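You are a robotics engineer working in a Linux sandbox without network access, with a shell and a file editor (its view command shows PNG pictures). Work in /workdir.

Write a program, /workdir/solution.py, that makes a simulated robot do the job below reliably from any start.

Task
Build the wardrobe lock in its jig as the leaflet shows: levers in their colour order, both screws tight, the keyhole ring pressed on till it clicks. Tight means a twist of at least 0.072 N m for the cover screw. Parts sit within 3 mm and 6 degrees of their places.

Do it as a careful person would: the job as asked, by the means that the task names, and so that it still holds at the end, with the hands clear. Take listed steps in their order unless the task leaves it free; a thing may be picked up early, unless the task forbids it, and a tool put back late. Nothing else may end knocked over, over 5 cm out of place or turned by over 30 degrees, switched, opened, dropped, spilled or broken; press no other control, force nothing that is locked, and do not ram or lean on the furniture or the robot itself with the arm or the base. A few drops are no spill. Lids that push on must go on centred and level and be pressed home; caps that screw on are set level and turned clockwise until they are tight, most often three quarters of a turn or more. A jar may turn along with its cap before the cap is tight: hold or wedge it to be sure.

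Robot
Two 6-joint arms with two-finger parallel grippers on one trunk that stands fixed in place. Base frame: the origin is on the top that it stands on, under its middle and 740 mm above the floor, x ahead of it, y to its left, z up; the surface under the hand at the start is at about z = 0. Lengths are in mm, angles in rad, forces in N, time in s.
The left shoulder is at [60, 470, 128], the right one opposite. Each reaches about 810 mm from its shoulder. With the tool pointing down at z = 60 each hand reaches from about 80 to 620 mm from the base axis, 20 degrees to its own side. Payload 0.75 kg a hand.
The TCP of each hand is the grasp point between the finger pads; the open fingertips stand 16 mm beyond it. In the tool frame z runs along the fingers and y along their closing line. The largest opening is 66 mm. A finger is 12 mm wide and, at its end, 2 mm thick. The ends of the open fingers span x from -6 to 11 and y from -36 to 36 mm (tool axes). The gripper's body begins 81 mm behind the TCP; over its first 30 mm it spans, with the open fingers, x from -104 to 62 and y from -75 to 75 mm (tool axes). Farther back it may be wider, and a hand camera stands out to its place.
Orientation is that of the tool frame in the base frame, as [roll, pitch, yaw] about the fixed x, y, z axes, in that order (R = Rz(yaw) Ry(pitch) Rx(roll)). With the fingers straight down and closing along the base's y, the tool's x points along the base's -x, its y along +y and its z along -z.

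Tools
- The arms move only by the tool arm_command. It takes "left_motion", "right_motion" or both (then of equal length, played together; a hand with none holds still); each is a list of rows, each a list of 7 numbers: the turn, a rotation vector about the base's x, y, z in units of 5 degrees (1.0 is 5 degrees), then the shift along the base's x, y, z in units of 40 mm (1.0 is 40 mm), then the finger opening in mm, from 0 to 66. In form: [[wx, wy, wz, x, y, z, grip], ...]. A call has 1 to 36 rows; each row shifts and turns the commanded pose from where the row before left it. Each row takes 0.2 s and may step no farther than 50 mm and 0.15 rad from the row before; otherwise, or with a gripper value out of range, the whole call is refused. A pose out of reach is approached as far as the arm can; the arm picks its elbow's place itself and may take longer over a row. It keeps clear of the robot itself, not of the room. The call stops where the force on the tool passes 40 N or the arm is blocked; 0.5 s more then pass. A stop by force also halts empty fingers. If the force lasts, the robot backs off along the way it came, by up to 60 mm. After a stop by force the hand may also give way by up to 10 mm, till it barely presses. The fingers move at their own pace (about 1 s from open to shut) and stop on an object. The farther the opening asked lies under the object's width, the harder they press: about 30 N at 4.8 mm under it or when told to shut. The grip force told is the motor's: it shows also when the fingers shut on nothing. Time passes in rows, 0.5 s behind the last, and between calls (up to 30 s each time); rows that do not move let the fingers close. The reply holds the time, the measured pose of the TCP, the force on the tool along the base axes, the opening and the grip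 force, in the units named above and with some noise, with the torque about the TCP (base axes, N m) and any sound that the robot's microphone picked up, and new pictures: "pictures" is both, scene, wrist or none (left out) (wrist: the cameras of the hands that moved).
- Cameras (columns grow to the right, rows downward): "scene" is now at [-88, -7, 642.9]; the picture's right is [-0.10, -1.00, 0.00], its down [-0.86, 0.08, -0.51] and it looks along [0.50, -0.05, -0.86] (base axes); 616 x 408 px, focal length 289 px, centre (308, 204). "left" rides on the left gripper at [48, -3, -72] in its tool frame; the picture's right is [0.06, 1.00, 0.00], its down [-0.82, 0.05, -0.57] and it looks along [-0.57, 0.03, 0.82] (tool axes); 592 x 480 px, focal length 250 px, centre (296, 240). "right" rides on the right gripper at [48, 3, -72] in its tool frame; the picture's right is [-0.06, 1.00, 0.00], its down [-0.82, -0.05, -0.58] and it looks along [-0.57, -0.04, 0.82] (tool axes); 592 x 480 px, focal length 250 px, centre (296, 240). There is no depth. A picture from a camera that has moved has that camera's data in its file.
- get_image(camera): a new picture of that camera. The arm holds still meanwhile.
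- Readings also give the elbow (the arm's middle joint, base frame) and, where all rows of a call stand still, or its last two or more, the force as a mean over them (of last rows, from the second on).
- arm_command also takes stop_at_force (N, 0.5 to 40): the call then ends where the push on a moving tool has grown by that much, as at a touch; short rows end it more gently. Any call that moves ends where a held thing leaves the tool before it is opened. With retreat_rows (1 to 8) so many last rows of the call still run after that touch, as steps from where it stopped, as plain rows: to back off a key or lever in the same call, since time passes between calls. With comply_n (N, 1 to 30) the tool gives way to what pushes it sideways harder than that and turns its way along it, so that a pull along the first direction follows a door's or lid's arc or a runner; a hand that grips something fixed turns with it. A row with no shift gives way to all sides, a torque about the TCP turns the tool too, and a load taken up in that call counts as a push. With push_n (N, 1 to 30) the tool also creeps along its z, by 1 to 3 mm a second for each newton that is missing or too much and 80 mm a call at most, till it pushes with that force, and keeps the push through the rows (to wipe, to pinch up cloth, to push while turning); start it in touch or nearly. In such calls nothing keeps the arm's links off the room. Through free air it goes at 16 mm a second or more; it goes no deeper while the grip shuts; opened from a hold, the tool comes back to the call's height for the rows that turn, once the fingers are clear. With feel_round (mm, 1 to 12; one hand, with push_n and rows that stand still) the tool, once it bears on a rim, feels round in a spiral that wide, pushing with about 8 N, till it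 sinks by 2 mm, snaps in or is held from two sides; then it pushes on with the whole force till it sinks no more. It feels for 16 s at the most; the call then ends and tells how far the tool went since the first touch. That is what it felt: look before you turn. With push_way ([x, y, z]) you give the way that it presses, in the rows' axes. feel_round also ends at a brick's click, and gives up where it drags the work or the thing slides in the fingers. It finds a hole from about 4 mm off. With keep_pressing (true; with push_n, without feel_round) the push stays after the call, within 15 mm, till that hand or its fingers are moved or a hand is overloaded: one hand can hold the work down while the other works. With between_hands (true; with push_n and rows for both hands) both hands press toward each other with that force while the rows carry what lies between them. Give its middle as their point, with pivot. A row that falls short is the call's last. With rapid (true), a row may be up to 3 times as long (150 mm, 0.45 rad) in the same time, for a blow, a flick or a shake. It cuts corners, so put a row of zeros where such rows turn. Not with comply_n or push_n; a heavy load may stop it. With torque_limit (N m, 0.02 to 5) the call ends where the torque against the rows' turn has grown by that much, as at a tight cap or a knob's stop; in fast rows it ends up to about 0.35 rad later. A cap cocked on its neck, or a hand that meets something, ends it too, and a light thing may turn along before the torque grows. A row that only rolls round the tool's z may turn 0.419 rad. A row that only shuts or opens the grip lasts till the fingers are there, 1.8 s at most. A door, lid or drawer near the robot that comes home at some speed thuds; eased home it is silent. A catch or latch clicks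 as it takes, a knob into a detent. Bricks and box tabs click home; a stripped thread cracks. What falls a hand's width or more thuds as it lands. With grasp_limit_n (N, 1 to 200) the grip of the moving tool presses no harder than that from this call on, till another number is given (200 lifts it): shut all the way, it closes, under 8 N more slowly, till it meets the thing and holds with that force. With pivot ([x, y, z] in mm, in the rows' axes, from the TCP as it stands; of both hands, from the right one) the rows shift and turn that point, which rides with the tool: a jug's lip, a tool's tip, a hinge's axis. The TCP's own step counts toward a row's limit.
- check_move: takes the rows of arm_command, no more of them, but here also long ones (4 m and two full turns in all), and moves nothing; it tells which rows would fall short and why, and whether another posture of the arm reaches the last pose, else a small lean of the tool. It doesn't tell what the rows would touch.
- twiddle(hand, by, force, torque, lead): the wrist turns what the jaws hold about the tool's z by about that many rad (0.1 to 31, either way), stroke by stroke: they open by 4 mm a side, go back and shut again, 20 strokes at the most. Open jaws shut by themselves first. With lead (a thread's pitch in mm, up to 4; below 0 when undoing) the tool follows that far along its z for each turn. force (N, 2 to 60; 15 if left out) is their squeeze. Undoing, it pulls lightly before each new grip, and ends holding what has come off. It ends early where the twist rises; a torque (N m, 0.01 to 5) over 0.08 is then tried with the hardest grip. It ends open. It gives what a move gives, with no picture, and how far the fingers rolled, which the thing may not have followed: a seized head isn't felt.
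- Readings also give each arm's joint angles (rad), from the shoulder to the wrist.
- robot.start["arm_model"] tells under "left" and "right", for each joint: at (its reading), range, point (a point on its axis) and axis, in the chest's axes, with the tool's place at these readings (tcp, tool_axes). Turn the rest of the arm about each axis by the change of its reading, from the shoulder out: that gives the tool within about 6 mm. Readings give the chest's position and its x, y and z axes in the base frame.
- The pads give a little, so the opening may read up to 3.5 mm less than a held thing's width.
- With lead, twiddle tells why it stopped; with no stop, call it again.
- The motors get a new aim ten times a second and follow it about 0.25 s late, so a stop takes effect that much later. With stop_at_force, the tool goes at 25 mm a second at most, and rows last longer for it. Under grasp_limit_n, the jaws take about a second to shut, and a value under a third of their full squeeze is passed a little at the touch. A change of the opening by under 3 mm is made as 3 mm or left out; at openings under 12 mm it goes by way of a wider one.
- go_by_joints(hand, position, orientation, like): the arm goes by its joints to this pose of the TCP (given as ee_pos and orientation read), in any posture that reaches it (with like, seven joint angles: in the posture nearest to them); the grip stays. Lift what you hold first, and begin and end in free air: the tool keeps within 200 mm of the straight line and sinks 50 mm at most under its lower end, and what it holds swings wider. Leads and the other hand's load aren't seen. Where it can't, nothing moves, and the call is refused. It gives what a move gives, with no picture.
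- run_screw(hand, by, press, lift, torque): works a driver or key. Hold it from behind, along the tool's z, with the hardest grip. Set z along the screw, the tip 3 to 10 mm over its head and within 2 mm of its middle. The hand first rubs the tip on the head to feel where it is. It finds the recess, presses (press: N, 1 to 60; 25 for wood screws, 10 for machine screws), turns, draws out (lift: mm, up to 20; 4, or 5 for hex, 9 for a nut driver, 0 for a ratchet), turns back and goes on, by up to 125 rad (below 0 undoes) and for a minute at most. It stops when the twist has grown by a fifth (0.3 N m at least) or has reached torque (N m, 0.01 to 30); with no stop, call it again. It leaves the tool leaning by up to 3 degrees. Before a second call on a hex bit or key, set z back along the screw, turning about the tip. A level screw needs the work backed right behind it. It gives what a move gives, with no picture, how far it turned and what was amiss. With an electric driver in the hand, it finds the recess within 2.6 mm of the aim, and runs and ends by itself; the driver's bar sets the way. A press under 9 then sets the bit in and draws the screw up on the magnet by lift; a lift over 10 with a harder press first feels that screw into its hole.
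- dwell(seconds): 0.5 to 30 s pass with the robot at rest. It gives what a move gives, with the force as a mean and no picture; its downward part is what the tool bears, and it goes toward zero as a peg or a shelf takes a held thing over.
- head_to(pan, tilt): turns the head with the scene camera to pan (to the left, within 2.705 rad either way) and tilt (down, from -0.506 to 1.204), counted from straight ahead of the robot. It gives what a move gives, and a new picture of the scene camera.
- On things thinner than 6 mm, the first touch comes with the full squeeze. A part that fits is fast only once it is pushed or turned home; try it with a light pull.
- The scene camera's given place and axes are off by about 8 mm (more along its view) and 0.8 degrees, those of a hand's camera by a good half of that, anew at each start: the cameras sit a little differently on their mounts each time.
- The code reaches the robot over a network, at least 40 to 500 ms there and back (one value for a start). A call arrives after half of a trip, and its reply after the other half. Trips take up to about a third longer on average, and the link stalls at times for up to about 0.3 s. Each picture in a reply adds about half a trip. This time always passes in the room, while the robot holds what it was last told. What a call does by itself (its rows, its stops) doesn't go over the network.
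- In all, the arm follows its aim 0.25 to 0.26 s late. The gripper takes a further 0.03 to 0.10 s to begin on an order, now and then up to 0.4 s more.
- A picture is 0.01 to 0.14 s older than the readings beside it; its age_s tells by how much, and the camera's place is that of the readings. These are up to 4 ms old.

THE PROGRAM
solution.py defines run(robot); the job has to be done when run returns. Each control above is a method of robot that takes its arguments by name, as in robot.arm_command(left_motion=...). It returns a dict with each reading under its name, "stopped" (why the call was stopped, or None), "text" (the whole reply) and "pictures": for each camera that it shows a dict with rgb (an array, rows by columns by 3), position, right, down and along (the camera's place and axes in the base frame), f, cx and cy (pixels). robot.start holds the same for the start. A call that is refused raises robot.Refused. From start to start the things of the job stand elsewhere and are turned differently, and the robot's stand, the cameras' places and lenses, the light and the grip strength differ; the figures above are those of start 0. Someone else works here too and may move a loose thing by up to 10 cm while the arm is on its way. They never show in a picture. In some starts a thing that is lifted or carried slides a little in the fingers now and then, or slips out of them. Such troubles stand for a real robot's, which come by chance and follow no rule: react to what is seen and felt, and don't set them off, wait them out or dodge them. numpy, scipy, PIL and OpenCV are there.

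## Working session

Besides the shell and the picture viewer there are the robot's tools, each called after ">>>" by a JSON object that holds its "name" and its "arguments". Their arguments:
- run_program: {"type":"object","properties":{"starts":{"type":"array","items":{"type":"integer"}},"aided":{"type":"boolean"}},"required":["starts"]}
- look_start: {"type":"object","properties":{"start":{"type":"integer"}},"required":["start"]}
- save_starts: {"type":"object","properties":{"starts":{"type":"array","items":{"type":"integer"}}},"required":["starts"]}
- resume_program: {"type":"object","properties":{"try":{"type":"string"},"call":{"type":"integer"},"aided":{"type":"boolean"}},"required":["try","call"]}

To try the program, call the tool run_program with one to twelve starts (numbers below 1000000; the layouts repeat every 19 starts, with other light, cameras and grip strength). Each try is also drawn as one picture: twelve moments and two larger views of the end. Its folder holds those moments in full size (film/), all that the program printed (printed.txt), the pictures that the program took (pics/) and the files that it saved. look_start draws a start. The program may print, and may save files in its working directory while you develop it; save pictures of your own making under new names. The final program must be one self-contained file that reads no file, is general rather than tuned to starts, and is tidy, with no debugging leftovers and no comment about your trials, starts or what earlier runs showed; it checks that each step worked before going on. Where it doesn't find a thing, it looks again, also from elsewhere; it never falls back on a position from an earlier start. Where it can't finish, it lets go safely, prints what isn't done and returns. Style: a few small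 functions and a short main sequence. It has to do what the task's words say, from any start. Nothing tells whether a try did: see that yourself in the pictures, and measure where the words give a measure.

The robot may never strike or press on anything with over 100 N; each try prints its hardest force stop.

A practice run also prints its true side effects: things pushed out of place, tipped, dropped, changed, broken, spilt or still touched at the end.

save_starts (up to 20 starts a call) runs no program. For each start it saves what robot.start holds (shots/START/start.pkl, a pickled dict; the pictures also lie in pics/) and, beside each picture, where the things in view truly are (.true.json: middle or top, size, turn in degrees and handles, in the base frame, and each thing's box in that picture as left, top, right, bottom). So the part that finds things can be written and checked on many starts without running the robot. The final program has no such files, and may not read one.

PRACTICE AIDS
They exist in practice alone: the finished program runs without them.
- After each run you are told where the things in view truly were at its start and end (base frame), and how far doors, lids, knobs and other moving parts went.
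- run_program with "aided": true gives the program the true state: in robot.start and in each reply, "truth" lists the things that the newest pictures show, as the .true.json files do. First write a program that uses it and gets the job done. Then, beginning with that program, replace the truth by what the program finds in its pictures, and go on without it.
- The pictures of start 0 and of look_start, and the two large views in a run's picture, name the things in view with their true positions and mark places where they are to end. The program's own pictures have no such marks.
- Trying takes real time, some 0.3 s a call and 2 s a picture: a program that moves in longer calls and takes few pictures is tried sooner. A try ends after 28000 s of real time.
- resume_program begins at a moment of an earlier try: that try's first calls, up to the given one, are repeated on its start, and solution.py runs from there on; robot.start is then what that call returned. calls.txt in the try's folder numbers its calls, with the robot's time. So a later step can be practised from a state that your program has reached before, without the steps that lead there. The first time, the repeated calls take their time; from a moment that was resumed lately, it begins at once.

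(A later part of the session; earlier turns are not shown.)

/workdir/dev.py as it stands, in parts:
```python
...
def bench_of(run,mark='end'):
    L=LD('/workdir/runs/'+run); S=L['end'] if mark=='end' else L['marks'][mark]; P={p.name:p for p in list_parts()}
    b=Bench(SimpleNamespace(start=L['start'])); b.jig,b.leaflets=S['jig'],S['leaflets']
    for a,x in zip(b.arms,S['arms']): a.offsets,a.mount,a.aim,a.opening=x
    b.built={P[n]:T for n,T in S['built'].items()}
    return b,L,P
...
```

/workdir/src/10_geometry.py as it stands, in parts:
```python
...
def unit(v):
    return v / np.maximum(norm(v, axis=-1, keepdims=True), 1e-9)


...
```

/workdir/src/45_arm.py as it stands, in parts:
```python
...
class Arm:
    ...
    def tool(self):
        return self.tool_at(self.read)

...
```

```bash
cd /workdir && cat src/60_find.py src/25_parts.py; cat exp.py res.py cases.py; cat n.sh s.sh mv.py
```

```text
# ---------------------------------------------------------------- finding the parts

TABLE = np.stack(np.meshgrid(np.arange(-100, 620, 2), np.arange(-600, 420, 2), [0]), -1)[:, :, 0]


def painted_spots(view, part, allowed):
    """Allowed places that show a patch of the part's paint and size, the best first: score, place and yaw.

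    The patch has to lie amid bare wood or, if the part has fallen, to be new.
    """
    spots = TABLE + (0, 0, np.mean(part.levels) + apply(part.rests[0], part.middle)[2])
    pixels = view.project(spots)
    like = view.likeness(part.paint, spots).astype("f4")
    known = view.sample(view.free, pixels, cv2.INTER_NEAREST) * allowed
    other = np.where(known, (norm(view.sample(view.contrast, pixels)[..., :2], axis=2) / 0.25).clip(0, 1), 0.3)
    if part.fallen:
        like, other = (like + 0.1) * view.sample(cv2.erode(view.fresh, np.ones((3, 3))), pixels), 0 * other
    line = np.arange(-(part.size[0] // 4) - 7, part.size[0] // 4 + 8) * 2
    cells, scores = np.stack(np.meshgrid(line, line, [0]), -1)[:, :, 0], []
    for yaw in range(0, 180, 10 if part.size[0] > 50 else 30):
        outside = norm((np.abs(apply(turn("z", -yaw), cells))[..., :2] + 3 - np.array(part.size) / 2).clip(0), axis=2) - 3
        patch, band = outside < 0, (outside > 4) & (outside < 10)
        scores.append(cv2.filter2D(like, -1, patch / patch.sum()) * (1 - 0.8 * cv2.filter2D(other.astype("f4"), -1, band / band.sum())) ** 2)
    score = np.max(scores, 0)
    if part.shape is SCREW and not part.fallen:
        score = 0.4 * score + view.sample(view.specks, pixels)
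    score = score * allowed * np.minimum(1, 330 / norm(spots - view.eye, axis=2)) ** 2
    peaks = (score > 0.005) & (score == cv2.dilate(score, np.ones((9, 9))))
    return sorted(zip(score[peaks], spots[peaks], np.argmax(scores, 0)[peaks] * 180 / len(scores)), key=lambda spot: -spot[0])


def judge(views, part, fit):
    """Add to a fit how sure it is to be the part, from its edges and its paint."""
    patch, fit.belief = apply(fit.T, part.patch), 0.0
    for view in views:
        if (shown := view.sees(patch)).sum() > 2:
            paint = view.likeness(part.paint, patch[None])[0, shown].mean()
            tint = np.median(view.sample(view.contrast, view.project(patch[None]))[0, shown], 0)
            nearest = min(LEVERS, key=lambda lever: norm((tint - lever[2]) * (1, 1, 0.6)))[0]
            if "lever" not in part.name or nearest in part.name:
                fit.belief = max(fit.belief, fit.score * min(1, paint / 0.35, fit.count / 40) ** 0.5 * np.mean(shown) ** 0.2)
    return fit


def recognise(views, part, spot, yaw, solids=()):
    """The part's best fit with its paint about the spot and its length about the yaw, either way round."""
    sigma = spread(3, 2, 1, 8) if part.round and not part.fallen else spread(4, 4, 3, 3)
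    large, fits = part.size[0] > 50, []
    span = 40 if large and part.fallen else 4 + 0.2 * part.size[0] + 8 * part.fallen
    for rest in part.rests:
        middle = apply(rest, part.middle)
        yaws = [0] if part.round and abs(rest[2, 2]) > 0.999 else np.arange(0, 360, 15 if part.round else 5)
        yaws = [a for a in yaws if not large or abs((a - yaw + 90) % 180 - 90) < 23 + 15 * part.fallen]
        for level in part.levels:
            place = pose(views[0].on_plane(views[0].project(spot), level + middle[2]))
            guesses = [place @ turn("z", a) @ pose(-middle) @ rest for a in yaws]
            fits.append(locate(views, part.shape, guesses, span, sigma, keep=3 - part.fallen))

    def leant(fit):
        about = pose(part.middle)
        while part.leans:
            other = locate(views, part.shape, [fit.T @ about @ lean @ inv(about) for lean in part.leans], 5, sigma, (), (-4, 0, 4), 4)
            if other.merit < fit.merit + 0.01:
                break
            fit = other
        if part.fallen:
            fit = fit_edges(views, part.shape, fit.T, sigma, solids, (1.5, 1, 0.7), fit.T @ about)
        return judge(views, part, fit)
    return max(map(leant, sorted(fits, key=lambda fit: -fit.merit)[:1 + 4 * part.fallen]), key=lambda fit: fit.belief * fit.merit)


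def candidates(part, views, allowed):
    """Fits of the part at the likeliest places in the views, the most convincing first."""
    spots = sorted(((*spot, view) for view in views for spot in painted_spots(view, part, allowed)), key=lambda s: -s[0])
    doubtful = []
    for score, spot, yaw, view in spots[:30]:
        fit = recognise([view], part, spot, yaw)
        if fit.belief > part.plain + 0.18:
            yield fit
        else:
            doubtful.append((fit.belief ** 3 * score, fit))
    yield from (fit for _, fit in sorted(doubtful, key=lambda pair: -pair[0]))


def look_at(bench, arm, spot):
    """Two close views of the spot, from above and then from aside."""
    choices, views = list(bench.viewpoints(arm, spot, 150)), []

    def cost(choice):
        ray = unit(apply(choice[1], arm.mount[:3, 3]) - spot)
        apart = min([norm(ray - unit(view.eye - spot)) for view in views] + [0.55])
        return choice[0] - 4 * apart + 0.1 * norm(arm.joints(choice[1]) - arm.aim)
    while choices and len(views) < 2:
        views.append(bench.view_from(arm, min(choices, key=cost)[1]))
    return views


def inspect(bench, views, part, spot, allowed):
    """The part's best fit about the spot."""
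    best = judge([], part, Fit(pose(spot)))
    near = allowed & (norm((TABLE - spot)[..., :2], axis=2) < (25 if part.fallen else 45))
    spots = painted_spots(views[0], part, near)[:3 - part.fallen] if views else []
    for score, place, yaw in spots:
        if score > 0.5 * spots[0][0] and best.belief < part.plain + 0.18 * (not part.fallen):
            best = max(best, recognise(views, part, place, yaw, bench.solids()), key=lambda fit: fit.belief)
    note('inspect', part.name, part.fallen, best.belief, 'tilt', tilt_of(best.T), err(part, best.T), true(part) * part.fallen)  #D
    return best


def open_table(bench, bar=(91, 53)):
    """The cells of the table where loose things may lie, bar those that are so near the jig's middle."""
    barred = (np.abs(apply(inv(bench.jig), TABLE))[..., :2] < bar).all(2)
    on_stand = norm((TABLE - bench.arms[0].chain.shoulder)[..., :2], axis=2) < 110
    return bench.before_leaflets(TABLE) & (norm(TABLE, axis=2) > 55) & ~barred & ~on_stand


def search_after(bench, part, last):
    """Fits of a part that has left the hand: where it last was, then wherever something has changed nearby."""
    def fallen(place):
        return tumbled(part, (np.abs(apply(inv(bench.jig), place))[:2] < (105, 70)).all())
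    spot = np.minimum(apply(last, part.middle), (1e4, 1e4, 25))
    views = look_at(bench, handiest(bench, part, last), spot)
    if views:
        fit = locate(views, part.shape, [last], 10, spread(4, 4, 5, 5), bench.solids(), (0, -5))
        rolled = [recognise(views, fallen(spot), spot, 0, bench.solids())] if part.shape is SCREW else []
        fit = max([judge(views, part, fit), *rolled], key=lambda fit: fit.belief)
        note('refit', part.name, fit.belief, 'tilt', tilt_of(fit.T), err(part, fit.T), true(part))  #D
        yield fit
    nearby, around = norm((TABLE - spot)[..., :2], axis=2) < 140, lattice(60, 20) + spot * (1, 1, 0)
    earlier = sorted(bench.views, key=lambda view: -view.sees(around).mean() / norm(view.eye - spot))[:3]
    for before in bench.lock_views + earlier if norm(spot - bench.jig[:3, 3]) < 110 else earlier + bench.lock_views:
        allowed = nearby & open_table(bench, (60, 38) if bench.built and before in earlier else (0, 0))
        view = bench.view_again(before)
        for score, place, _ in painted_spots(view, fallen(spot), allowed)[:2]:
            note('  change', score, place)  #D
            if score > 0.12:
                if norm((place - spot)[:2]) > 25:
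                    spot, views = place, look_at(bench, handiest(bench, part, pose(place)), place)
                yield inspect(bench, [*views, view] if before in earlier else [view, *views], fallen(place), place, allowed)


def search(bench, part, last):
    """Fits of the part: where it last was or where the survey shows it, then where new surveys do."""
    if last is not None:
        best = judge([], part, Fit(last))
        for fit in search_after(bench, part, last):
            yield fit
            best = max(best, fit, key=lambda fit: fit.belief)
        best.belief += 0.08
        yield best
    for attempt in range(last is not None, 4):
        allowed, tried = open_table(bench, (60, 38)) if attempt else open_table(bench), []
        for guess in candidates(part, survey(bench, 330 - 30 * attempt) if attempt else bench.views, allowed):
            spot = apply(guess.T, part.middle)
            if all(norm(spot - other) > 25 for other in tried):
                tried.append(spot)
                views = look_at(bench, handiest(bench, part, guess.T), spot)
                for kind in [part] + [tumbled(part, False)] * (attempt > 1):
                    yield inspect(bench, views, kind, spot, allowed)
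            if len(tried) > attempt + 1:
                break


def find(bench, part, last=None, mistaken=()):
    """The pose of a loose part, other than the mistaken ones. A round part that lies on its side has its y up."""
    ruled_out = [*mistaken, *(T for shape, T in bench.solids() if shape is part.shape)]
    ruled_out += [bench.jig @ shift(x, y, -3) for x, y, _, _ in JIG.lathes if part.shape is SCREW]  # the jig's pins look alike
    for fit in search(bench, part, last):
        if fit.belief > part.plain and all(norm(apply(fit.T - T, part.middle)) > 5 for T in ruled_out):
            return fit.T @ turn("z", np.degrees(np.arctan2(-fit.T[2, 0], fit.T[2, 1])) * (part.round and 30 < tilt_of(fit.T) < 150))
    raise Unfinished(f"the {part.name} was not found")


# ---------------------------------------------------------------- the parts
# The lock's frame has its origin under the middle of the case and x toward the levers' pivot.

PIVOT, KEY, GUIDE, BOSSES = (32, 10), (0, -16.5), (-31, -6.3), [(41, -18), (-41, -18)]
FLOOR, RIM, LEAF = 3.0, 21.0, 2.4


def pin(x, y, r, tip, z0, z1, taper=3.0):
    return x, y, 0, [(r, z0), (r, z1 - taper), (tip, z1)]


def uprights(outline, z0, z1):
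    return [[(x, y, z0), (x, y, z1)] for x, y in outline]


def jig_shape():
    pins = [(36, 33.3), (-36, 33.3), (36, -33.3), (-36, -33.3), (-56.4, -13.95), (56.4, -12.1)]
    mark = [(-88.9, 9.95), (-67.7, 0.45), (-67.7, 19.45)]
    return Shape([(-10.5, -0.8, box(-89.8, 89.8, -51.3, 51.3))], [pin(x, y, 3.8, 2.15, 0, 9.7, 8.3) for x, y in pins],
                 [loop(mark, 0.25), loop(arc(-78, -40, 7.7), 0.9), loop(arc(78, 40, 7.7), 0.9)], 2.5, False)


def case_shape():
    inner = [(-49, 26), (49, 26), (49, -26), (-49, -26), (-49, -0.3)]
    wall = ([(-52, -0.3)] + arc(-48.7, -25.7, 3.3, 180, 270) + arc(48.7, -25.7, 3.3, -90, 0)
            + arc(48.7, 25.7, 3.3, 0, 90) + arc(-48.7, 25.7, 3.3, 90, 180)
            + [(-52, 20.6), (-49, 20.6)] + inner)
    posts = [pin(*PIVOT, 2.9, 2.1, FLOOR, 29), pin(*KEY, 2.9, 2.1, FLOOR, 17.5), pin(*GUIDE, 2.4, 1.5, FLOOR, 17.5)]
    bosses = [(x, y, 2.1, [(5.1, FLOOR), (5.1, RIM)]) for x, y in BOSSES]
    lines = [loop(box(-52, 52, -29, 29, 3.3), 0.6), [(x, y, FLOOR) for x, y in inner]]
    return Shape([(0, RIM, wall)], posts + bosses, lines, 2, False)


def bolt_shape():
    plate = [(-26.8, -10), (6.5, -10), (6.5, -5), (15.8, -5), (15.8, -10), (55, -10), (55, 10), (-26.8, 10)]
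    head, stump = box(-55, -26.8, -9.7, 9.7), box(-0.4, 2.7, -0.6, 2.6)
    return Shape([(0, 3, plate, box(38, 47.7, -3.15, 3.15)), (0, 16.9, head), (3, 17.3, stump)],
                 lines=uprights(head, 0, 16.9) + uprights(stump, 3, 17.3))


def lever_shape(belly):
    """A lever with its origin in the pivot hole. Its belly and its gate go with its colour."""
    gate = belly - 15.6
    outline = (arc(0, 0, 9, -85, 85) + [(-21.6, 11)] + arc(-52, 8, 3, 90, 180) + arc(-52, -8, 3, 180, 270)
               + [(-45, -11), (-37, -belly), (-27, -belly), (-17.5, -10.2)])
    window = [(-46.7, -3.75), (-36.8, -3.75), (-36.8, gate - 1), (-32.8, gate - 1), (-32.8, -5), (-25.9, -5),
              (-25.9, 6.3), (-32.8, 6.3), (-32.8, gate + 1), (-36.8, gate + 1), (-36.8, 4.65), (-46.7, 4.65)]
    return Shape([(0, LEAF, outline, window, arc(0, 0, 3.3))], (), [[(-20.9, -10, LEAF), (-20.9, 10, LEAF)]], 1.2, False)


def cover_shape():
    holes = [arc(*PIVOT, 3.3), arc(*KEY, 6.25)] + [arc(x, y, 2.5) for x, y in BOSSES]
    return Shape([(0, 2, box(-52, 52, -29, 29, 3.4), *holes)], feet=False)


JIG, CASE, BOLT, COVER = jig_shape(), case_shape(), bolt_shape(), cover_shape()
TRAYS = Shape([(-12, 0, box(-345, -135, -55, 136)), (-12, -2, box(-114, 114, 100, 150)), (-12, 0, box(135, 286, -60, 175))], cell=0.5)
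BARREL = Shape(lathes=[(0, 0, 3.05, [(5.9, 0), (5.9, 26.7), (5.1, 28)])], lines=[loop(arc(0, 0, 5.9), 26.7)])
SLEEVE = Shape(lathes=[(0, 0, 2.6, [(5.35, 0), (5.35, 17)])])
RING = Shape(lathes=[(0, 0, 6.1, [(10.9, 0), (10.9, 6.8), (9.9, 8)])], lines=[loop(arc(0, 0, 10.9), 6.8), loop(arc(0, 0, 6.1), 0)])
SCREW = Shape(lathes=[(0, 0, 0, [(1.4, 0), (2.05, 0.6), (2.05, 9.6), (4.15, 9.6), (4.15, 12.8), (3.1, 14)])],
              lines=[loop(arc(0, 0, 4.15), z) for z in (9.6, 12.8)], step=1)
SCREWDRIVER = Loft([(0, 0.7, 0), (5, 2.75, 0), (14, 2.75, 0), (99.9, 2.75, 0)]
                   + [(z, r, 0.08) for z, r in ((100.4, 7.4), (103.4, 11.55), (108.4, 12.4), (115, 11.6), (124.7, 11.75),
                                                (142, 14.3), (165, 15.1), (186.5, 15.3), (196, 14), (201.5, 9.1), (204, 1))],
                   seams=[2, 8, 11])


def _run(robot):
    parts = list_parts(); screw = parts[11]; LIMIT[0] = 600
    bench = restore(robot, '060_start11', 'cover secured', parts); bench.built.pop(screw, None)
    arm = fetch(bench, screw, shift(440, -294, 0))
    tool = placing(bench, arm, screw, inv(arm.held))[1]
    seat = screw.seat @ turn("z", yaw_of(inv(bench.jig) @ tool @ arm.held))
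    bench.go(arm, raised(tool, 18))
    goal = line_up(bench, arm, screw, seat)
    tip = arm.held[:3, 3]; Y = unit(goal[:3, 1] * (1, 1, 0)); X = np.cross(Y, (0, 0, 1)); B = np.array([X, Y, (0, 0, 1)])
    def at(): return B @ (apply(arm.tool, tip) - apply(goal, tip))
    places, axes, _ = arm.chain.frames(arm.read + arm.offsets); J = B @ np.cross(axes, apply(arm.tool, tip) - places).T
    note(arm.hand, np.degrees(arm.read), 'J', J.round().astype(int).T.tolist().__repr__(), 'load', J @ arm.load(1, tip))
    def probe(x, F, n, step):
        arm.settle(raised(pose(x * X - 2.8 * Y) @ goal, 11.7), [tip], tolerance=0.5, rise=20); out = [at()]
        level = arm.touch(goal[2, 3] - 1); out.append(at())
        turns = np.r_[0, 0, 0, np.linalg.pinv(J[:, 3:5]) @ (0, 1, 0), 0]
        arm.send(arm.rows(arm.read + arm.load(F, tip))); out.append(at())
        for _ in range(n):
            arm.send(arm.rows(arm.aim + step * turns, int(step))); out.append(at())
            if arm.tool[2, 3] < level - 0.8:
                arm.touch(level - 4); out.append(at()); break
        arm.lift(12); arm.look()
        note('PROBE', x, F, *out, screws())
    for x, F, n, step in [(4., 2., 4, 2), (4., 3.5, 4, 2), (0., 2., 4, 2), (0., 3.5, 4, 2), (0., 2., 1, 7), (0., 3.5, 1, 7), (1., 2., 4, 2), (-1., 2., 4, 2), (1., 3.5, 1, 7), (-1., 3.5, 1, 7), (0., 1., 4, 2)]: probe(x, F, n, step)


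# ---- resume (development only)
def _run(robot):
    parts = list_parts(); P = {p.name: p for p in parts + [DRIVER]}
    _, run, mark, names = min(CASES, key=lambda c: abs(c[0] - robot.start['time_s']))
    note('resume', run); LIMIT[0] = 900
    bench = restore(robot, run, mark, parts)
    for arm in bench.arms: let_go(arm, OPEN) if arm.tool[2, 3] < 120 else 0
    for i, name in enumerate(names):
        part = P[name]
        if 'lever' in name: k = 4 + sum('lever' in p.name for p in bench.built); part = replace(part, seat=parts[k].seat, entry=parts[k].entry)
        install(bench, part, None if i else bench.jig @ part.seat)
CASES=[(421,'050_start0','case',['bolt']),(342,'050_start2','case',['bolt']),(745,'050_start1','blue lever',['purple lever'])]
#!/bin/bash
# n.sh run from-pattern [exclude] [count]
awk "/$2/{f=1} f" runs/$1/notes.txt | grep -Ev "${3:-XXXX}" | sed 's/  */ /g; s/\[ /[/g; s/ \]/]/g; s/stopped in row.*the torque grew.*/TQ/; s/the force on the tool passed its limit at/FORCE/; s/(the readings are from.*//; s/approached as far as the arm can//' | cut -c1-170 | head -${4:-1000}
#!/bin/bash
# s.sh run from [count]: compact notes for the screw phase
./n.sh $1 "$2" "settle|down \[| miss |scraped| held |rolled| plan | hover |${4:-XXXX}" 2000 | sed 's/ wall.*sim/ sim/; s/\[(\[/[/; s/)\]//; s/, /,/g' | cut -c1-135 | awk '/touch|part way/{printf "%s%s ", ($2=="touch"?"T" substr($1,1,index($1,"/")-1) ":":"p"), $NF; n=1; next} /spun/{printf "w%s ", $3; n=1; next} {if(n)print ""; n=0; print}' | head -${3:-60}
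from dev import *
def mv(run,c0,c1):
    b,L,P=bench_of(run); A={a.hand:a for a in b.arms}; f=lambda v:' '.join('%.1f'%x for x in v)
    for m in L['moves']:
        if c0<=m[0]<=c1:
            a=A[m[1]]; r=apply(inv(b.jig)@a.tool_at(m[4]),TIP)
            print(m[0], f(r),'| lead',f(apply(inv(b.jig)@a.tool_at(m[3]),TIP)-r),'| F',f(m[5]), '| w',m[7])
if __name__=='__main__': mv(sys.argv[1],int(sys.argv[2]),int(sys.argv[3]))
```

```bash
cd /workdir && ./n.sh 060_start1 "second screw secured" "settle" 60; python mv.py 060_start1 470 508
```

```text
448/87 ==== done second screw secured wall 940 cpu 58 sim 1067
453/89 inspect screwdriver False 0.61 tilt 87.52 [-9.7 -1.4 -3.4] 
453/89 plan right 5.69 87.00 [-7.3 -3.2 164.6] 31.30
455/90 hover 0.66 355 [1. -0.9 -1.3]
459/90 down [18. 2.4 2. 1.5]
461/90 grip 1.46 32.90 [-0.7 0.4 -2.8]
465/90 swung [4. -3.3 13.4 -0.4 2.4 0.5] 31.50
469/91 driver 0.66 219 [-11.6 -0.1 170.2] [3.5 -0.2 5.9]
475/92 driver 0.59 219 [-10.4 -1.3 167.8] [4.2 0.1 3.4]
475/92 tip [-1.6 -0. 10.3]
477/93 driver 0.66 223 [-10. -1. 168.8] [3.9 0.1 4.3]
477/93 tip [0.5 0.3 6.]
481/93 down [6. 2.8 2.6 2.6 2.5]
483/93 rolled [-0.9 1. 0.8] 0.11
484/93 rolled [-1. 1. 0.8] 0.09
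485/93 rolled [-1.1 -0.3 0.9] 0.17
491/93 rolled [-0.7 -0.7 1.] 0.22
497/93 rolled [0.7 -2.3 1.] 0.29
503/93 rolled [1.3 -4.7 1.] 0.37
506/94 stroke 2 [([184, -27, 55], -12, 14), ([189, 54, 42], 179, 14)]
509/95 driver 0.58 217 [-16.5 -7. 168.2] [4.2 -0. 4.6]
509/95 tip [-8.6 -2.6 10.5]
513/96 driver 0.64 220 [-16.5 -7.3 167.9] [4.3 0.1 4.4]
513/96 tip [-0.5 0.5 7.4]
518/96 down [7.4 1. 1. 0.9 0.8 0.7]
520/96 rolled [0.5 -2.1 1.4] 0.03
521/96 rolled [3.7 -3.3 1.2] 0.02
524/97 stroke 2 [([184, -29, 42], -7, 6), ([185, 53, 33], -176, 6)]
527/98 driver 0.64 217 [-15.7 -6.2 168.9] [3.8 -0.1 5.1]
527/98 tip [1.2 -0.4 12.6]
531/99 driver 0.64 216 [-16. -6.2 168.7] [4. -0.1 5.]
531/99 tip [0.1 0.2 10.1]
534/99 down [10.1 8.4 8.4 8.2]
536/99 rolled [2.3 3.9 8.] -0.05
537/99 rolled [3. 3.5 8.2] 0.06
538/99 rolled [3.5 2.8 8.3] -0.01
539/99 rolled [3.5 2. 8.3] -0.05
540/99 rolled [3.8 0.7 8.2] -0.02
541/99 rolled [4.2 -0.6 8.2] -0.05
544/100 stroke 2 [([184, -33, 42], -7, 6), ([184, 49, 33], -176, 6)]
547/101 driver 0.67 217 [-20.9 -6.5 167.4] [4.4 -0.1 4.5]
547/101 tip [-2.2 -5.1 10.1]
549/102 driver 0.63 219 [-20.8 -6. 167.5] [4.3 0. 4.5]
549/102 tip [-0.2 -0.2 6.6]
550/102 down [6.6 0.4]
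552/102 rolled [2. -3.5 -3.8] 0.01
553/102 rolled [4. -4.7 -3.7] 0.01
556/103 stroke 2 [([185, -38, 43], -5, 7), ([183, 43, 33], -174, 7)]
559/104 driver 0.62 218 [-19.7 -7. 167.8] [4.3 0.1 4.7]
559/104 tip [-0.6 1.5 12.4]
564/105 driver 0.58 216 [-19.4 -6.7 167.9] [4.2 0.1 4.8]
564/105 tip [1.2 0.2 10.7]
567/105 down [10.7 7.8 7.7 7.6]
569/105 rolled [3.9 4.9 7.6] -0.02
570/105 rolled [4.5 5. 7.6] -0.06
571/105 rolled [5.6 4.2 7.5] -0.02
572/105 rolled [6.3 3.9 7.4] -0.04
573/105 rolled [6.9 2.9 7.4] -0.07
576/106 stroke 2 [([185, -38, 43], -5, 7), ([183, 43, 33], -174, 7)]
580/107 driver 0.62 213 [-23.4 -5.9 167.4] [4.1 0. 4.8]
470 31.6 -11.3 183.0 | lead 1.1 -1.0 8.9 | F 4.8 18.9 12.8 | w 31.1
471 30.6 -12.0 181.3 | lead 2.1 -0.3 10.5 | F 5.1 22.8 7.2 | w 31.1
472 31.7 -12.2 182.7 | lead 0.9 -0.1 9.2 | F 4.9 23.4 5.7 | w 31.1
473 32.1 -11.6 187.0 | lead 0.6 -0.7 4.8 | F 5.7 22.1 6.8 | w 31.1
474 32.5 -12.0 188.8 | lead 0.2 -0.3 3.0 | F 4.3 22.3 6.9 | w 31.1
476 33.3 -11.3 185.3 | lead -0.0 0.3 0.3 | F 5.0 23.3 6.8 | w 31.1
478 33.3 -12.1 182.0 | lead -0.0 0.8 -2.8 | F 4.0 21.5 7.4 | w 31.1
479 34.1 -12.2 181.9 | lead -0.8 0.9 -5.2 | F 4.3 19.4 8.7 | w 31.1
480 34.5 -12.3 181.9 | lead -1.1 1.1 -7.1 | F 4.5 18.5 10.4 | w 31.1
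481 35.0 -12.4 181.8 | lead -1.6 1.1 -9.1 | F 3.4 17.0 10.8 | w 31.1
482 36.2 -13.0 180.1 | lead -1.9 1.5 -15.5 | F -0.3 0.9 4.4 | w 31.1
483 36.9 -12.6 180.2 | lead -1.4 2.4 -15.6 | F -0.6 -0.8 2.3 | w 31.1
484 38.2 -12.3 180.2 | lead -1.2 3.2 -15.5 | F -1.0 1.5 1.1 | w 31.1
485 40.1 -12.7 180.4 | lead -1.4 4.4 -15.7 | F -3.9 -10.8 -7.9 | w 31.1
486 40.0 -12.9 180.3 | lead -1.3 4.5 -15.7 | F -3.8 -10.2 -8.1 | w 31.1
487 40.0 -12.9 180.4 | lead -1.3 4.5 -15.7 | F -4.1 -9.9 -7.1 | w 31.1
488 40.1 -12.9 180.4 | lead -1.4 4.5 -15.7 | F -4.1 -9.9 -7.1 | w 31.1
489 40.1 -12.9 180.4 | lead -1.4 4.5 -15.7 | F -4.0 -9.6 -6.7 | w 31.1
490 40.1 -12.9 180.4 | lead -1.4 4.5 -15.7 | F -4.1 -10.3 -7.1 | w 31.1
491 41.7 -12.6 180.4 | lead -1.2 4.7 -15.7 | F -5.0 -13.7 -9.0 | w 31.1
492 41.6 -12.9 180.4 | lead -1.1 4.9 -15.7 | F -4.4 -14.1 -9.2 | w 31.1
493 41.6 -12.9 180.4 | lead -1.1 4.9 -15.7 | F -5.4 -14.9 -9.4 | w 31.1
494 41.7 -12.9 180.4 | lead -1.2 4.9 -15.7 | F -4.1 -14.6 -9.0 | w 31.1
495 41.7 -12.9 180.4 | lead -1.2 4.9 -15.7 | F -5.2 -13.7 -9.3 | w 31.1
496 41.7 -12.8 180.4 | lead -1.2 4.8 -15.7 | F -4.8 -14.1 -9.0 | w 31.1
497 43.3 -12.4 180.4 | lead -0.9 4.5 -15.7 | F -5.5 -13.8 -9.5 | w 31.1
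498 43.5 -12.3 180.5 | lead -1.2 4.4 -15.7 | F -4.0 -11.7 -8.3 | w 31.1
499 43.5 -12.3 180.5 | lead -1.2 4.4 -15.7 | F -4.6 -12.7 -8.9 | w 31.1
500 43.7 -12.2 180.5 | lead -1.3 4.2 -15.7 | F -3.9 -13.5 -8.7 | w 31.1
501 43.7 -12.1 180.5 | lead -1.3 4.1 -15.7 | F -3.8 -13.2 -7.8 | w 31.1
502 43.7 -12.1 180.5 | lead -1.3 4.1 -15.7 | F -3.7 -13.2 -7.2 | w 31.1
503 46.0 -12.1 180.5 | lead -1.9 3.8 -15.7 | F -4.7 -14.8 -9.3 | w 31.1
504 45.9 -12.0 180.5 | lead -1.8 3.7 -15.7 | F -4.4 -13.8 -8.7 | w 31.1
505 48.3 -10.5 203.5 | lead -4.5 2.5 -10.0 | F -6.8 -21.2 -15.7 | w 31.1
507 -38.2 -14.7 185.0 | lead 0.2 -0.2 5.6 | F 6.2 32.2 10.3 | w 31.1
508 -38.8 -14.8 189.4 | lead 0.8 -0.1 1.2 | F 7.4 33.0 11.3 | w 31.1
```

```bash
cd /workdir && ls runs | tail -30; grep -c rolled runs/*/notes.txt | grep -v ":0"; cat dev.py | head -60
```

```text
048_start0
048_start1
048_start18
048_start3
048_start4
048_start7
049_start0
049_start1
049_start10
049_start2
050_start0
050_start1
050_start2
051_start0
052_start1
053_start0
054_start1
055_start10
055_start13
055_start17
056_start10
057_start10
058_start10
059_start1
059_start11
059_start14
060_start1
060_start11
060_start14
061_start11
runs/024_start4/notes.txt:6
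runs/040_start15/notes.txt:2
runs/042_start4/notes.txt:12
runs/047_start3/notes.txt:7
runs/060_start1/notes.txt:51
import glob,pickle,sys,json,time
for _f in sorted(glob.glob('/workdir/src/*.py')):
    exec(compile(open(_f).read(),_f,'exec'))
from ds import *
np.set_printoptions(precision=2,suppress=True,linewidth=160)
def overlay(view,items,s=3,box=None,others=(),label=None,margin=15):
    im=view.rgb; allp=[]
    for shape,T in items:
        P,t=visible_edges(view,shape,T,others)
        if len(P): allp.append(view.project(apply(T,P)))
    allp=np.vstack(allp) if allp else np.array([[0,0],[591,479.]])
    if box is None:
        x0,y0=np.maximum(allp.min(0)-margin,0).astype(int); x1,y1=np.minimum(allp.max(0)+margin,im.shape[1::-1]).astype(int)
    else: x0,y0,x1,y1=box
    if s>20: s=s/max(x1-x0,y1-y0)
    c=crop(im,x0,y0,x1,y1,s,label,0,0.7)
    for u,v in allp:
        cv2.circle(c,(int((u-x0+.5)*s*16-8),int((v-y0+.5)*s*16-8)),12,(255,0,0),-1,cv2.LINE_AA,4)
    return c
def bundle(make,params,free,obs,iters=8,reaches=(3,2,1.5,1,1,.8,.7,.7),psig=1.0):
    """obs: list of [view,T]; refines params and poses"""
    p0=dict(params)
    for it in range(iters):
        reach=reaches[min(it,len(reaches)-1)]
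        sh=make(params); eps=1e-4
        shs=[make({**params,k:params[k]+eps}) for k in free]
        n=len(free); H=np.eye(n)/psig**2; g=np.array([p0[k]-params[k] for k in free])/psig**2
        back=[];sc=[]
        for o in obs:
            view,T=o[:2]
            f=fit_edges([view],sh,T,spread(10,10,5,5),reaches=(reach,reach)); T=o[1]=f.T; sc.append(f.score)
            eye=apply(inv(T),view.eye); P,t=sh.edges(eye)
            keep=view.sees(apply(T,P))&(norm(np.cross(t,unit(P-eye)),axis=1)>.25)&~sh.hides(P,eye)
            off,st,J=edge_terms(view,P[keep],t[keep],T,reach)
            K=[]
            for s2 in shs:
                P2,_=s2.edges(eye)
                K.append(((P2-P)[keep]/eps*J[:,:3]).sum(1) if len(P2)==len(P) else np.zeros(keep.sum()))
            K=np.array(K).T; w=st/(1+(off/(.6*reach))**2)**2
            A=J.T*w@J+np.diag(1/spread(10,10,5,5)**2); B=J.T*w@K
            H+=K.T*w@K-B.T@np.linalg.solve(A,B); g+=K.T@(w*off)-B.T@np.linalg.solve(A,J.T@(w*off))
            back.append((A,B,J.T@(w*off)))
        d=np.linalg.solve(H,g)
        for k,x in zip(free,d): params[k]+=x
        for o,(A,B,b) in zip(obs,back): o[1]=o[1]@from_twist(np.linalg.solve(A,b-B@d))
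    print('scores',np.array(sc)); sd=np.sqrt(np.diag(inv(H)))
    print(', '.join(f'{k}={params[k]:.2f}({s:.2f})' for k,s in zip(free,sd)))
    return params
def rough_mask(view):
    g=cv2.GaussianBlur(view.rgb.astype('f4').max(2),(0,0),1)
    m=np.zeros(g.shape,'u1')
    cv2.fillPoly(m,[np.array([[0,215],[215,175],[222,215],[140,480],[0,480]]),np.array([[592,225],[365,180],[358,220],[440,480],[592,480]])],1)
    view.free=1-m
    return view
def multi(v,sh,T,r=8,n=1,sig=spread(8,6,3,4),reaches=(10,7,5,4,3,2,1.5,1.5),yaws=(0,)):
    best=None
    for dx in np.linspace(-r,r,2*n+1):
      for dy in np.linspace(-r,r,2*n+1):
       for a in yaws:
        f=fit_edges([v],sh,shift(dx,dy,0)@T@turn('z',a),sig,reaches=reaches)
```

```bash
cd /workdir && python - <<'E'
from dev import *
for run,c0,c1 in [('060_start1',476,505),('047_start3',0,0),('042_start4',0,0),('040_start15',0,0)]:
    b,L,P=bench_of(run); A={a.hand:a for a in b.arms}; f=lambda v,p=1:' '.join('%.*f'%(p,x) for x in v)
    if not c0:
        cs=[int(n.split('/')[0]) for n in L['notes'] if 'rolled' in n]; c0,c1=min(cs)-2,max(cs)+6
        print('\n'.join(n for n in L['notes'] if c0<=int(n.split('/')[0])<=c1 and ('rolled' in n or 'stroke' in n or 'driver' in n)))
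    print(run)
    for m in L['moves']:
        if c0<=m[0]<=c1 and run=='060_start1':
            a=A[m[1]]; R=a.chain.tool(m[4])[:3,:3]; tip=np.array([-10,-1,168.8]); F=R.T@m[5]; M=R.T@m[6]
            ax=unit(tip+[0,0,a.chain.hand]); Mt=M-np.cross(tip/1000,F)
            print(m[0],'q',f(np.degrees(m[4])),'lead',f(np.degrees(m[3]-m[4])),'F',f(F),'M',f(M,2),'tw %.2f'%-M[2],'about line %.2f'%-(Mt@ax))
E
```

```text
060_start1
476 q 75.9 22.1 62.5 -1.6 91.6 -157.7 lead -0.0 0.0 -0.1 0.0 0.1 0.1 F 22.1 -9.8 -5.2 M -0.21 -0.23 0.02 tw -0.02 about line 0.03
478 q 75.9 21.6 63.8 -1.4 90.4 -157.7 lead 0.0 0.3 0.0 -0.2 -0.0 0.0 F 20.2 -9.6 -5.8 M -0.06 -0.37 -0.01 tw 0.01 about line 0.07
479 q 75.9 21.3 64.3 -1.4 90.0 -157.7 lead 0.0 0.6 0.0 -0.2 -0.1 0.0 F 18.8 -8.1 -7.2 M -0.12 -0.43 -0.06 tw 0.06 about line 0.11
480 q 75.8 21.1 64.7 -1.3 89.7 -157.7 lead 0.0 0.8 0.1 -0.3 -0.2 0.0 F 18.3 -7.5 -8.9 M -0.18 -0.60 -0.03 tw 0.03 about line 0.07
481 q 75.8 20.6 65.4 -1.4 89.1 -157.7 lead 0.0 1.2 -0.2 -0.3 -0.0 0.0 F 16.6 -7.5 -9.3 M -0.14 -0.69 -0.02 tw 0.02 about line 0.07
482 q 75.9 20.2 66.3 -1.3 88.5 -157.5 lead 0.0 2.3 -0.7 -0.3 0.7 -0.2 F 0.9 -0.8 -4.3 M 0.33 0.10 -0.00 tw 0.00 about line 0.02
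483 q 76.2 20.3 66.3 -2.1 88.6 -146.1 lead -0.3 2.3 -0.7 0.2 0.7 -0.1 F -0.8 0.1 -2.4 M 0.51 0.14 -0.11 tw 0.11 about line 0.12
484 q 76.4 20.2 66.3 -2.5 88.8 -134.9 lead -0.5 2.3 -0.7 0.4 0.7 0.1 F 0.0 -1.8 -1.1 M 0.63 0.08 -0.09 tw 0.09 about line 0.11
485 q 76.8 20.4 66.1 -3.2 89.4 -123.2 lead -0.9 2.2 -0.5 0.9 0.3 -0.1 F -8.0 9.0 7.0 M 1.03 0.11 -0.17 tw 0.17 about line 0.15
486 q 76.9 20.3 66.1 -3.4 89.3 -123.1 lead -1.0 2.2 -0.5 1.0 0.4 -0.2 F -7.7 8.5 7.2 M 1.03 0.05 -0.13 tw 0.13 about line 0.11
487 q 76.9 20.4 66.0 -3.4 89.5 -123.0 lead -1.0 2.2 -0.4 1.1 0.3 -0.4 F -7.8 8.1 6.2 M 1.04 0.04 -0.12 tw 0.12 about line 0.10
488 q 76.9 20.4 66.1 -3.4 89.5 -123.0 lead -1.0 2.2 -0.4 1.1 0.3 -0.4 F -7.8 8.1 6.2 M 0.99 0.04 -0.11 tw 0.11 about line 0.09
489 q 76.9 20.4 66.1 -3.4 89.5 -123.0 lead -1.0 2.2 -0.4 1.1 0.3 -0.4 F -7.6 7.9 5.8 M 0.98 0.00 -0.18 tw 0.18 about line 0.16
490 q 76.9 20.4 66.1 -3.4 89.5 -123.0 lead -1.0 2.2 -0.4 1.1 0.3 -0.4 F -7.9 8.5 6.2 M 1.01 0.02 -0.16 tw 0.16 about line 0.14
491 q 77.0 20.5 65.9 -3.7 89.9 -112.1 lead -1.1 2.1 -0.3 1.2 0.2 0.2 F -7.8 13.1 7.9 M 1.10 -0.11 -0.22 tw 0.22 about line 0.18
492 q 77.1 20.6 65.7 -3.9 90.1 -111.8 lead -1.2 2.0 -0.1 1.4 -0.0 -0.1 F -7.3 13.6 8.2 M 1.13 -0.12 -0.24 tw 0.24 about line 0.19
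493 q 77.1 20.6 65.7 -3.9 90.1 -111.8 lead -1.2 2.0 -0.1 1.4 -0.0 -0.1 F -8.4 14.2 8.2 M 1.09 -0.13 -0.22 tw 0.22 about line 0.17
494 q 77.1 20.6 65.7 -3.9 90.2 -111.6 lead -1.2 1.9 -0.1 1.5 -0.1 -0.3 F -7.0 14.1 8.0 M 1.13 -0.11 -0.19 tw 0.19 about line 0.14
495 q 77.1 20.6 65.7 -3.9 90.1 -111.3 lead -1.2 2.0 -0.1 1.5 -0.1 -0.6 F -7.9 13.1 8.2 M 1.06 -0.14 -0.06 tw 0.06 about line 0.02
496 q 77.1 20.6 65.7 -3.9 90.1 -111.2 lead -1.2 2.0 -0.1 1.5 -0.1 -0.7 F -7.5 13.6 7.9 M 1.06 -0.16 -0.06 tw 0.06 about line 0.01
497 q 77.3 21.0 65.1 -4.4 91.0 -100.3 lead -1.4 1.5 0.5 1.9 -0.7 -0.1 F -5.6 14.4 8.6 M 1.09 -0.27 -0.29 tw 0.29 about line 0.24
498 q 77.3 21.1 65.0 -4.4 91.2 -99.8 lead -1.4 1.5 0.6 1.9 -0.8 -0.6 F -4.0 12.2 7.6 M 1.03 -0.27 -0.18 tw 0.18 about line 0.13
499 q 77.3 21.1 65.0 -4.4 91.2 -99.5 lead -1.4 1.5 0.6 1.9 -0.8 -0.9 F -4.6 13.2 8.1 M 0.97 -0.24 -0.10 tw 0.10 about line 0.05
500 q 77.3 21.0 65.0 -4.5 91.1 -99.5 lead -1.4 1.5 0.6 2.0 -0.8 -0.9 F -3.8 14.0 7.9 M 1.03 -0.28 -0.07 tw 0.07 about line 0.02
501 q 77.3 21.1 65.0 -4.5 91.2 -99.4 lead -1.4 1.5 0.6 2.0 -0.8 -1.1 F -3.6 13.7 7.0 M 0.98 -0.25 -0.07 tw 0.07 about line 0.02
502 q 77.3 21.1 65.0 -4.5 91.2 -99.4 lead -1.4 1.5 0.6 2.0 -0.8 -1.1 F -3.5 13.6 6.5 M 1.04 -0.27 -0.09 tw 0.09 about line 0.04
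503 q 77.2 21.3 64.7 -4.5 92.0 -89.3 lead -1.3 1.3 0.9 2.0 -1.4 0.3 F -1.8 15.8 8.6 M 0.93 -0.45 -0.37 tw 0.37 about line 0.31
504 q 77.2 21.4 64.6 -4.6 92.1 -89.0 lead -1.3 1.2 1.0 2.0 -1.4 -1.4 F -1.6 14.8 8.1 M 1.01 -0.28 -0.01 tw 0.01 about line -0.04
505 q 77.1 23.4 56.9 -4.9 99.7 -89.7 lead -1.2 0.2 1.5 2.3 -2.5 -0.7 F -2.8 22.2 15.5 M 0.13 -0.17 -0.06 tw 0.06 about line -0.06
885/180   rolled [ 0.4 -0.1  1.9] 0.14
891/180   rolled [ 0.3 -0.6  1.9] 0.24
899/181  stroke 1 [([234, -71, 32], -63, 0), ([236, 11, 32], 123, 0)]
902/182  driver 0.69 225 [ -6.   -0.5 169.1] [-1.1 -0.1  4.1]
906/183  driver 0.69 225 [ -5.8  -0.4 169.1] [-1.2 -0.1  4.2]
912/183   rolled [1.1 1.  3.1] 0.02
913/183   rolled [0.9 0.5 2.1] 0.04
914/183   rolled [0.6 0.2 2.3] 0.14
920/183   rolled [ 0.6 -0.4  2.2] 0.17
926/183   rolled [ 0.6 -1.1  2.1] 0.28
047_start3
566/129 rolled [1.6 0.  1.3] q6 -136.8 lag 6 [ -2.6 -10.3  -2. ] 0.020 [([186, -21, 32], 13, 0)]
567/129 rolled [3.  0.5 1. ] q6 -116.7 lag 5 [-0.6 -3.   1.1] 0.100 [([186, -21, 32], 13, 0)]
568/129 rolled [ 4.7 -0.6  1.1] q6 -96.1 lag -4 [ -4.3 -19.1  -8.6] 0.110 [([186, -21, 32], 13, 0)]
569/129 rolled [ 4.5 -1.5  1.4] q6 -76.3 lag 1 [ -5.3 -20.4  -7.4] 0.070 [([186, -21, 32], 13, 0)]
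570/129 rolled [ 3.4 -1.4  1.5] q6 -56.5 lag 5 [ -6.4 -20.9  -5.7] 0.040 [([186, -21, 32], 13, 0)]
571/129 rolled [ 4.3 -0.5  1.9] q6 -36.4 lag 4 [ -7.5 -20.4  -5.5] 0.020 [([186, -21, 32], 13, 0)]
572/129 rolled [5.2 1.6 1.8] q6 -16.4 lag 5 [-2.9 -7.4 -0.8] -0.020 [([186, -21, 32], 13, 0)]
573/129 rolled [6.2 0.2 2.3] q6 3.3 lag 12 [-1.3 -1.4  2.1] 0.030 [([186, -21, 32], 13, 0)]
574/129 rolled [ 6.2 -1.   2.5] q6 23.4 lag 11 [-4.6 -6.9 -1.9] 0.010 [([186, -21, 32], 13, 0)]
591/132 rolled [1.7 1.1 1. ] q6 -136.0 lag 5 [-1.9 -5.9  4.1] 0.050 [([186, -21, 32], 13, 0)]
592/132 rolled [ 2.   0.1 -0.3] q6 -116.0 lag 5 [ -3.4 -14.   -4.5] 0.060 [([186, -21, 32], 13, 0)]
593/132 rolled [ 1.2 -0.  -0.3] q6 -101.9 lag 0 [1.2 8.6 6.9] -0.030 [([185, -20, 32], -2, 0)]
042_start4
409/90 rolled [-46.2 -15.1 -19.1] q6 123 lag 23 [ 7.9 19.8  3.7] 0.03 [([235, 61, 37], 11, 0), ([237, -27, 39], -53, 76)]
420/91 rolled [ -6.1 -11.5  -2.1] q6 -145 lag 0 [-1.1 -3.4 -1.2] -0.04 [([235, 61, 37], 11, 0)]
040_start15
```

```bash
cd /workdir && grep -E "PROBE|^[0-9/]+ (left|right)" runs/061_start11/notes.txt | sed 's/  */ /g'; grep -hE " in [-0-9]" runs/05[5-9]*/notes.txt runs/060*/notes.txt | sed 's/  */ /g'; ./n.sh 060_start14 "done key barrel" "settle|down" 40
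```

```text
25/18 right [ 80.1 43.3 64.7 -40.6 87.7 -67.3] J [[503, 28, 0], [-26, 79, -486], [-83, 250, -238], [156, 94, -125], [-71, 200, 62], [0, -3, 0]] load [ 0.3 0.4 -1.4]
35/19 PROBE 4.00 2.00 [ 3.9 -3.1 11.4] [ 3.4 -3.1 7.1] [ 3.3 -3.1 7. ] [ 3.3 -2.9 7. ] [ 2.7 -1.7 7. ] [ 2.7 -0.6 6.8] [2.1 2.4 6.8] [([282, -24, 46], 154, 3)]
46/20 PROBE 4.00 3.50 [ 4.5 -3. 12.2] [ 3.8 -3.6 6.9] [ 3.7 -3.7 6.8] [ 3.6 -3.7 6.8] [ 3.1 -2.5 6.9] [ 2.9 -0.1 6.7] [2.8 1.1 6.6] [([282, -23, 45], 154, 4)]
58/21 PROBE 0.00 2.00 [ 0.3 -2.3 10. ] [-0.2 -3.1 6.9] [-0.5 -3.2 6.9] [-0.5 -2.7 6.9] [-0.6 -2.6 6.9] [-0.5 1.4 4.8] [-0.8 1.5 4.8] [([286, -24, 46], 154, 4)]
70/22 PROBE 0.00 3.50 [-0.3 -3.1 13.7] [-1.2 -3.9 6.8] [-1.3 -4.2 6.7] [-1.4 -4.2 6.7] [-1.5 -3.7 6.7] [-2. -1.9 6.6] [-2.1 2.2 4.5] [-2.4 1.5 4.5] [([287, -24, 47], 154, 5)]
195/40 in 1 [ 0.7 -1.1 -1.9]
68/30 in 0 [-0.2 0.4 -1.2]
82/32 in 0 [-0.5 1.7 -1.1]
99/34 in 0 [-0.3 0.2 -4.9]
192/48 in -2 [-2.3 1.5 -0.1]
284/68 in 0 [ 0.2 -0.2 0.6]
341/79 in 0 [ 1.1 -0.1 -0.7]
365/77 in 1.30 [-5.3 -0.8 -1.1]
413/85 in 1.30 [ 0.5 -0.7 -0.3]
510/108 in 0 [-2.7 2.4 2.1]
706/116 in -3.80 [-1.5 -3.8 -4.8]
819/124 in -2.60 [-9.3 -1. 1.4]
883/132 in 0 [-2.6 2.9 1.6]
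927/140 in 0 [ 6.4 3.6 -0.2]
984/148 in 0 [-5.2 -1.4 3.1]
178/41 ==== done key barrel wall 288 cpu 32 sim 418
182/43 inspect guide sleeve False 0.64 tilt 0.57 [2.6 -3.6 -0.6] 
182/43 plan left 1.59 -0.00 [-0. 0. 10.] 10.70
184/44 hover 0.11 49 [-10.4 2.4 -0.]
188/46 refit guide sleeve 0.05 tilt 1.50 [-11.2 66.6 -0.9] [([406, 167, 9], 65, 0)]
191/47 again 18 24467
191/47 change 0.63 [294. 148. 23.5]
195/49 inspect guide sleeve True 0.25 tilt 93.97 [-94.2 -39.3 1.] [([406, 167, 9], 65, 0)]
195/49 change 0.31 [400. 164. 23.5]
199/51 inspect guide sleeve True 0.64 tilt 4.62 [1.2 -3.7 -0.8] [([406, 167, 9], 65, 0)]
199/51 plan left 2.44 10.00 [0.6 -0. 10.1] 10.70
201/52 hover 0.49 47 [0.3 0.2 -0.]
205/54 refit guide sleeve 0.68 tilt 3.97 [1.5 -4.1 -1.6] [([406, 167, 9], 65, 0)]
208/55 again 20 20478
208/55 change 0.66 [406. 164. 23.5]
208/55 inspect guide sleeve True 0.72 tilt 2.02 [1.4 -3.9 -0.8] [([406, 167, 9], 65, 0)]
208/55 change 0.65 [296. 146. 23.5]
212/57 inspect guide sleeve True 0.38 tilt 90.31 [308.2 144.4 26.4] []
215/58 again 18 25286
215/58 change 0.65 [292. 148. 23.5]
215/58 inspect guide sleeve True 0.31 tilt 93.18 [-94. -39. 2.4] [([406, 167, 9], 65, 0)]
215/58 change 0.27 [398. 162. 23.5]
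219/60 inspect guide sleeve True 0.70 tilt 4.20 [1.3 -3.5 -1.4] [([406, 167, 9], 65, 0)]
223/61 again 15 41779
223/61 change 0.26 [400. 158. 23.5]
223/61 inspect guide sleeve True 0.69 tilt 2.31 [0.8 -3.3 -0.2] [([406, 167, 9], 65, 0)]
223/61 change 0.13 [390. 136. 23.5]
228/63 inspect guide sleeve True 0.66 tilt 1.39 [1. -3.9 -0.9] [([406, 167, 9], 65, 0)]
231/64 again 41 6910
231/64 change 0.23 [396. 24. 23.5]
235/66 inspect guide sleeve True 0.13 tilt 90.38 [20.1 -143.7 -6.5] [([406, 167, 9], 65, 0)]
235/66 change 0.17 [394. 80. 23.5]
239/68 inspect guide sleeve True 0.12 tilt 32.04 [12.6 -79.3 -8.1] [([406, 167, 9], 65, 0)]
265/79 inspect guide sleeve False 0.66 tilt 0.29 [0.9 -3.8 -0.3] 
269/81 inspect guide sleeve False 0.25 tilt 0.15 [239.8 233.5 18.2] 
273/83 inspect guide sleeve False 0.19 tilt 0.03 [-58. 24.9 -0.8] 
305/97 inspect guide sleeve False 0.68 tilt 0.19 [0.8 -3.7 -0.7] 
305/97 inspect guide sleeve True 0.73 tilt 2.60 [0.9 -3.7 -0.4] [([406, 167, 9], 65, 0)]
310/99 inspect guide sleeve False 0.33 tilt 0.06 [-157.1 -511.8 -0.2] 
310/99 inspect guide sleeve True 0.43 tilt 74.51 [-156.8 -503.9 -2.3] [([406, 167, 9], 65, 0)]
```

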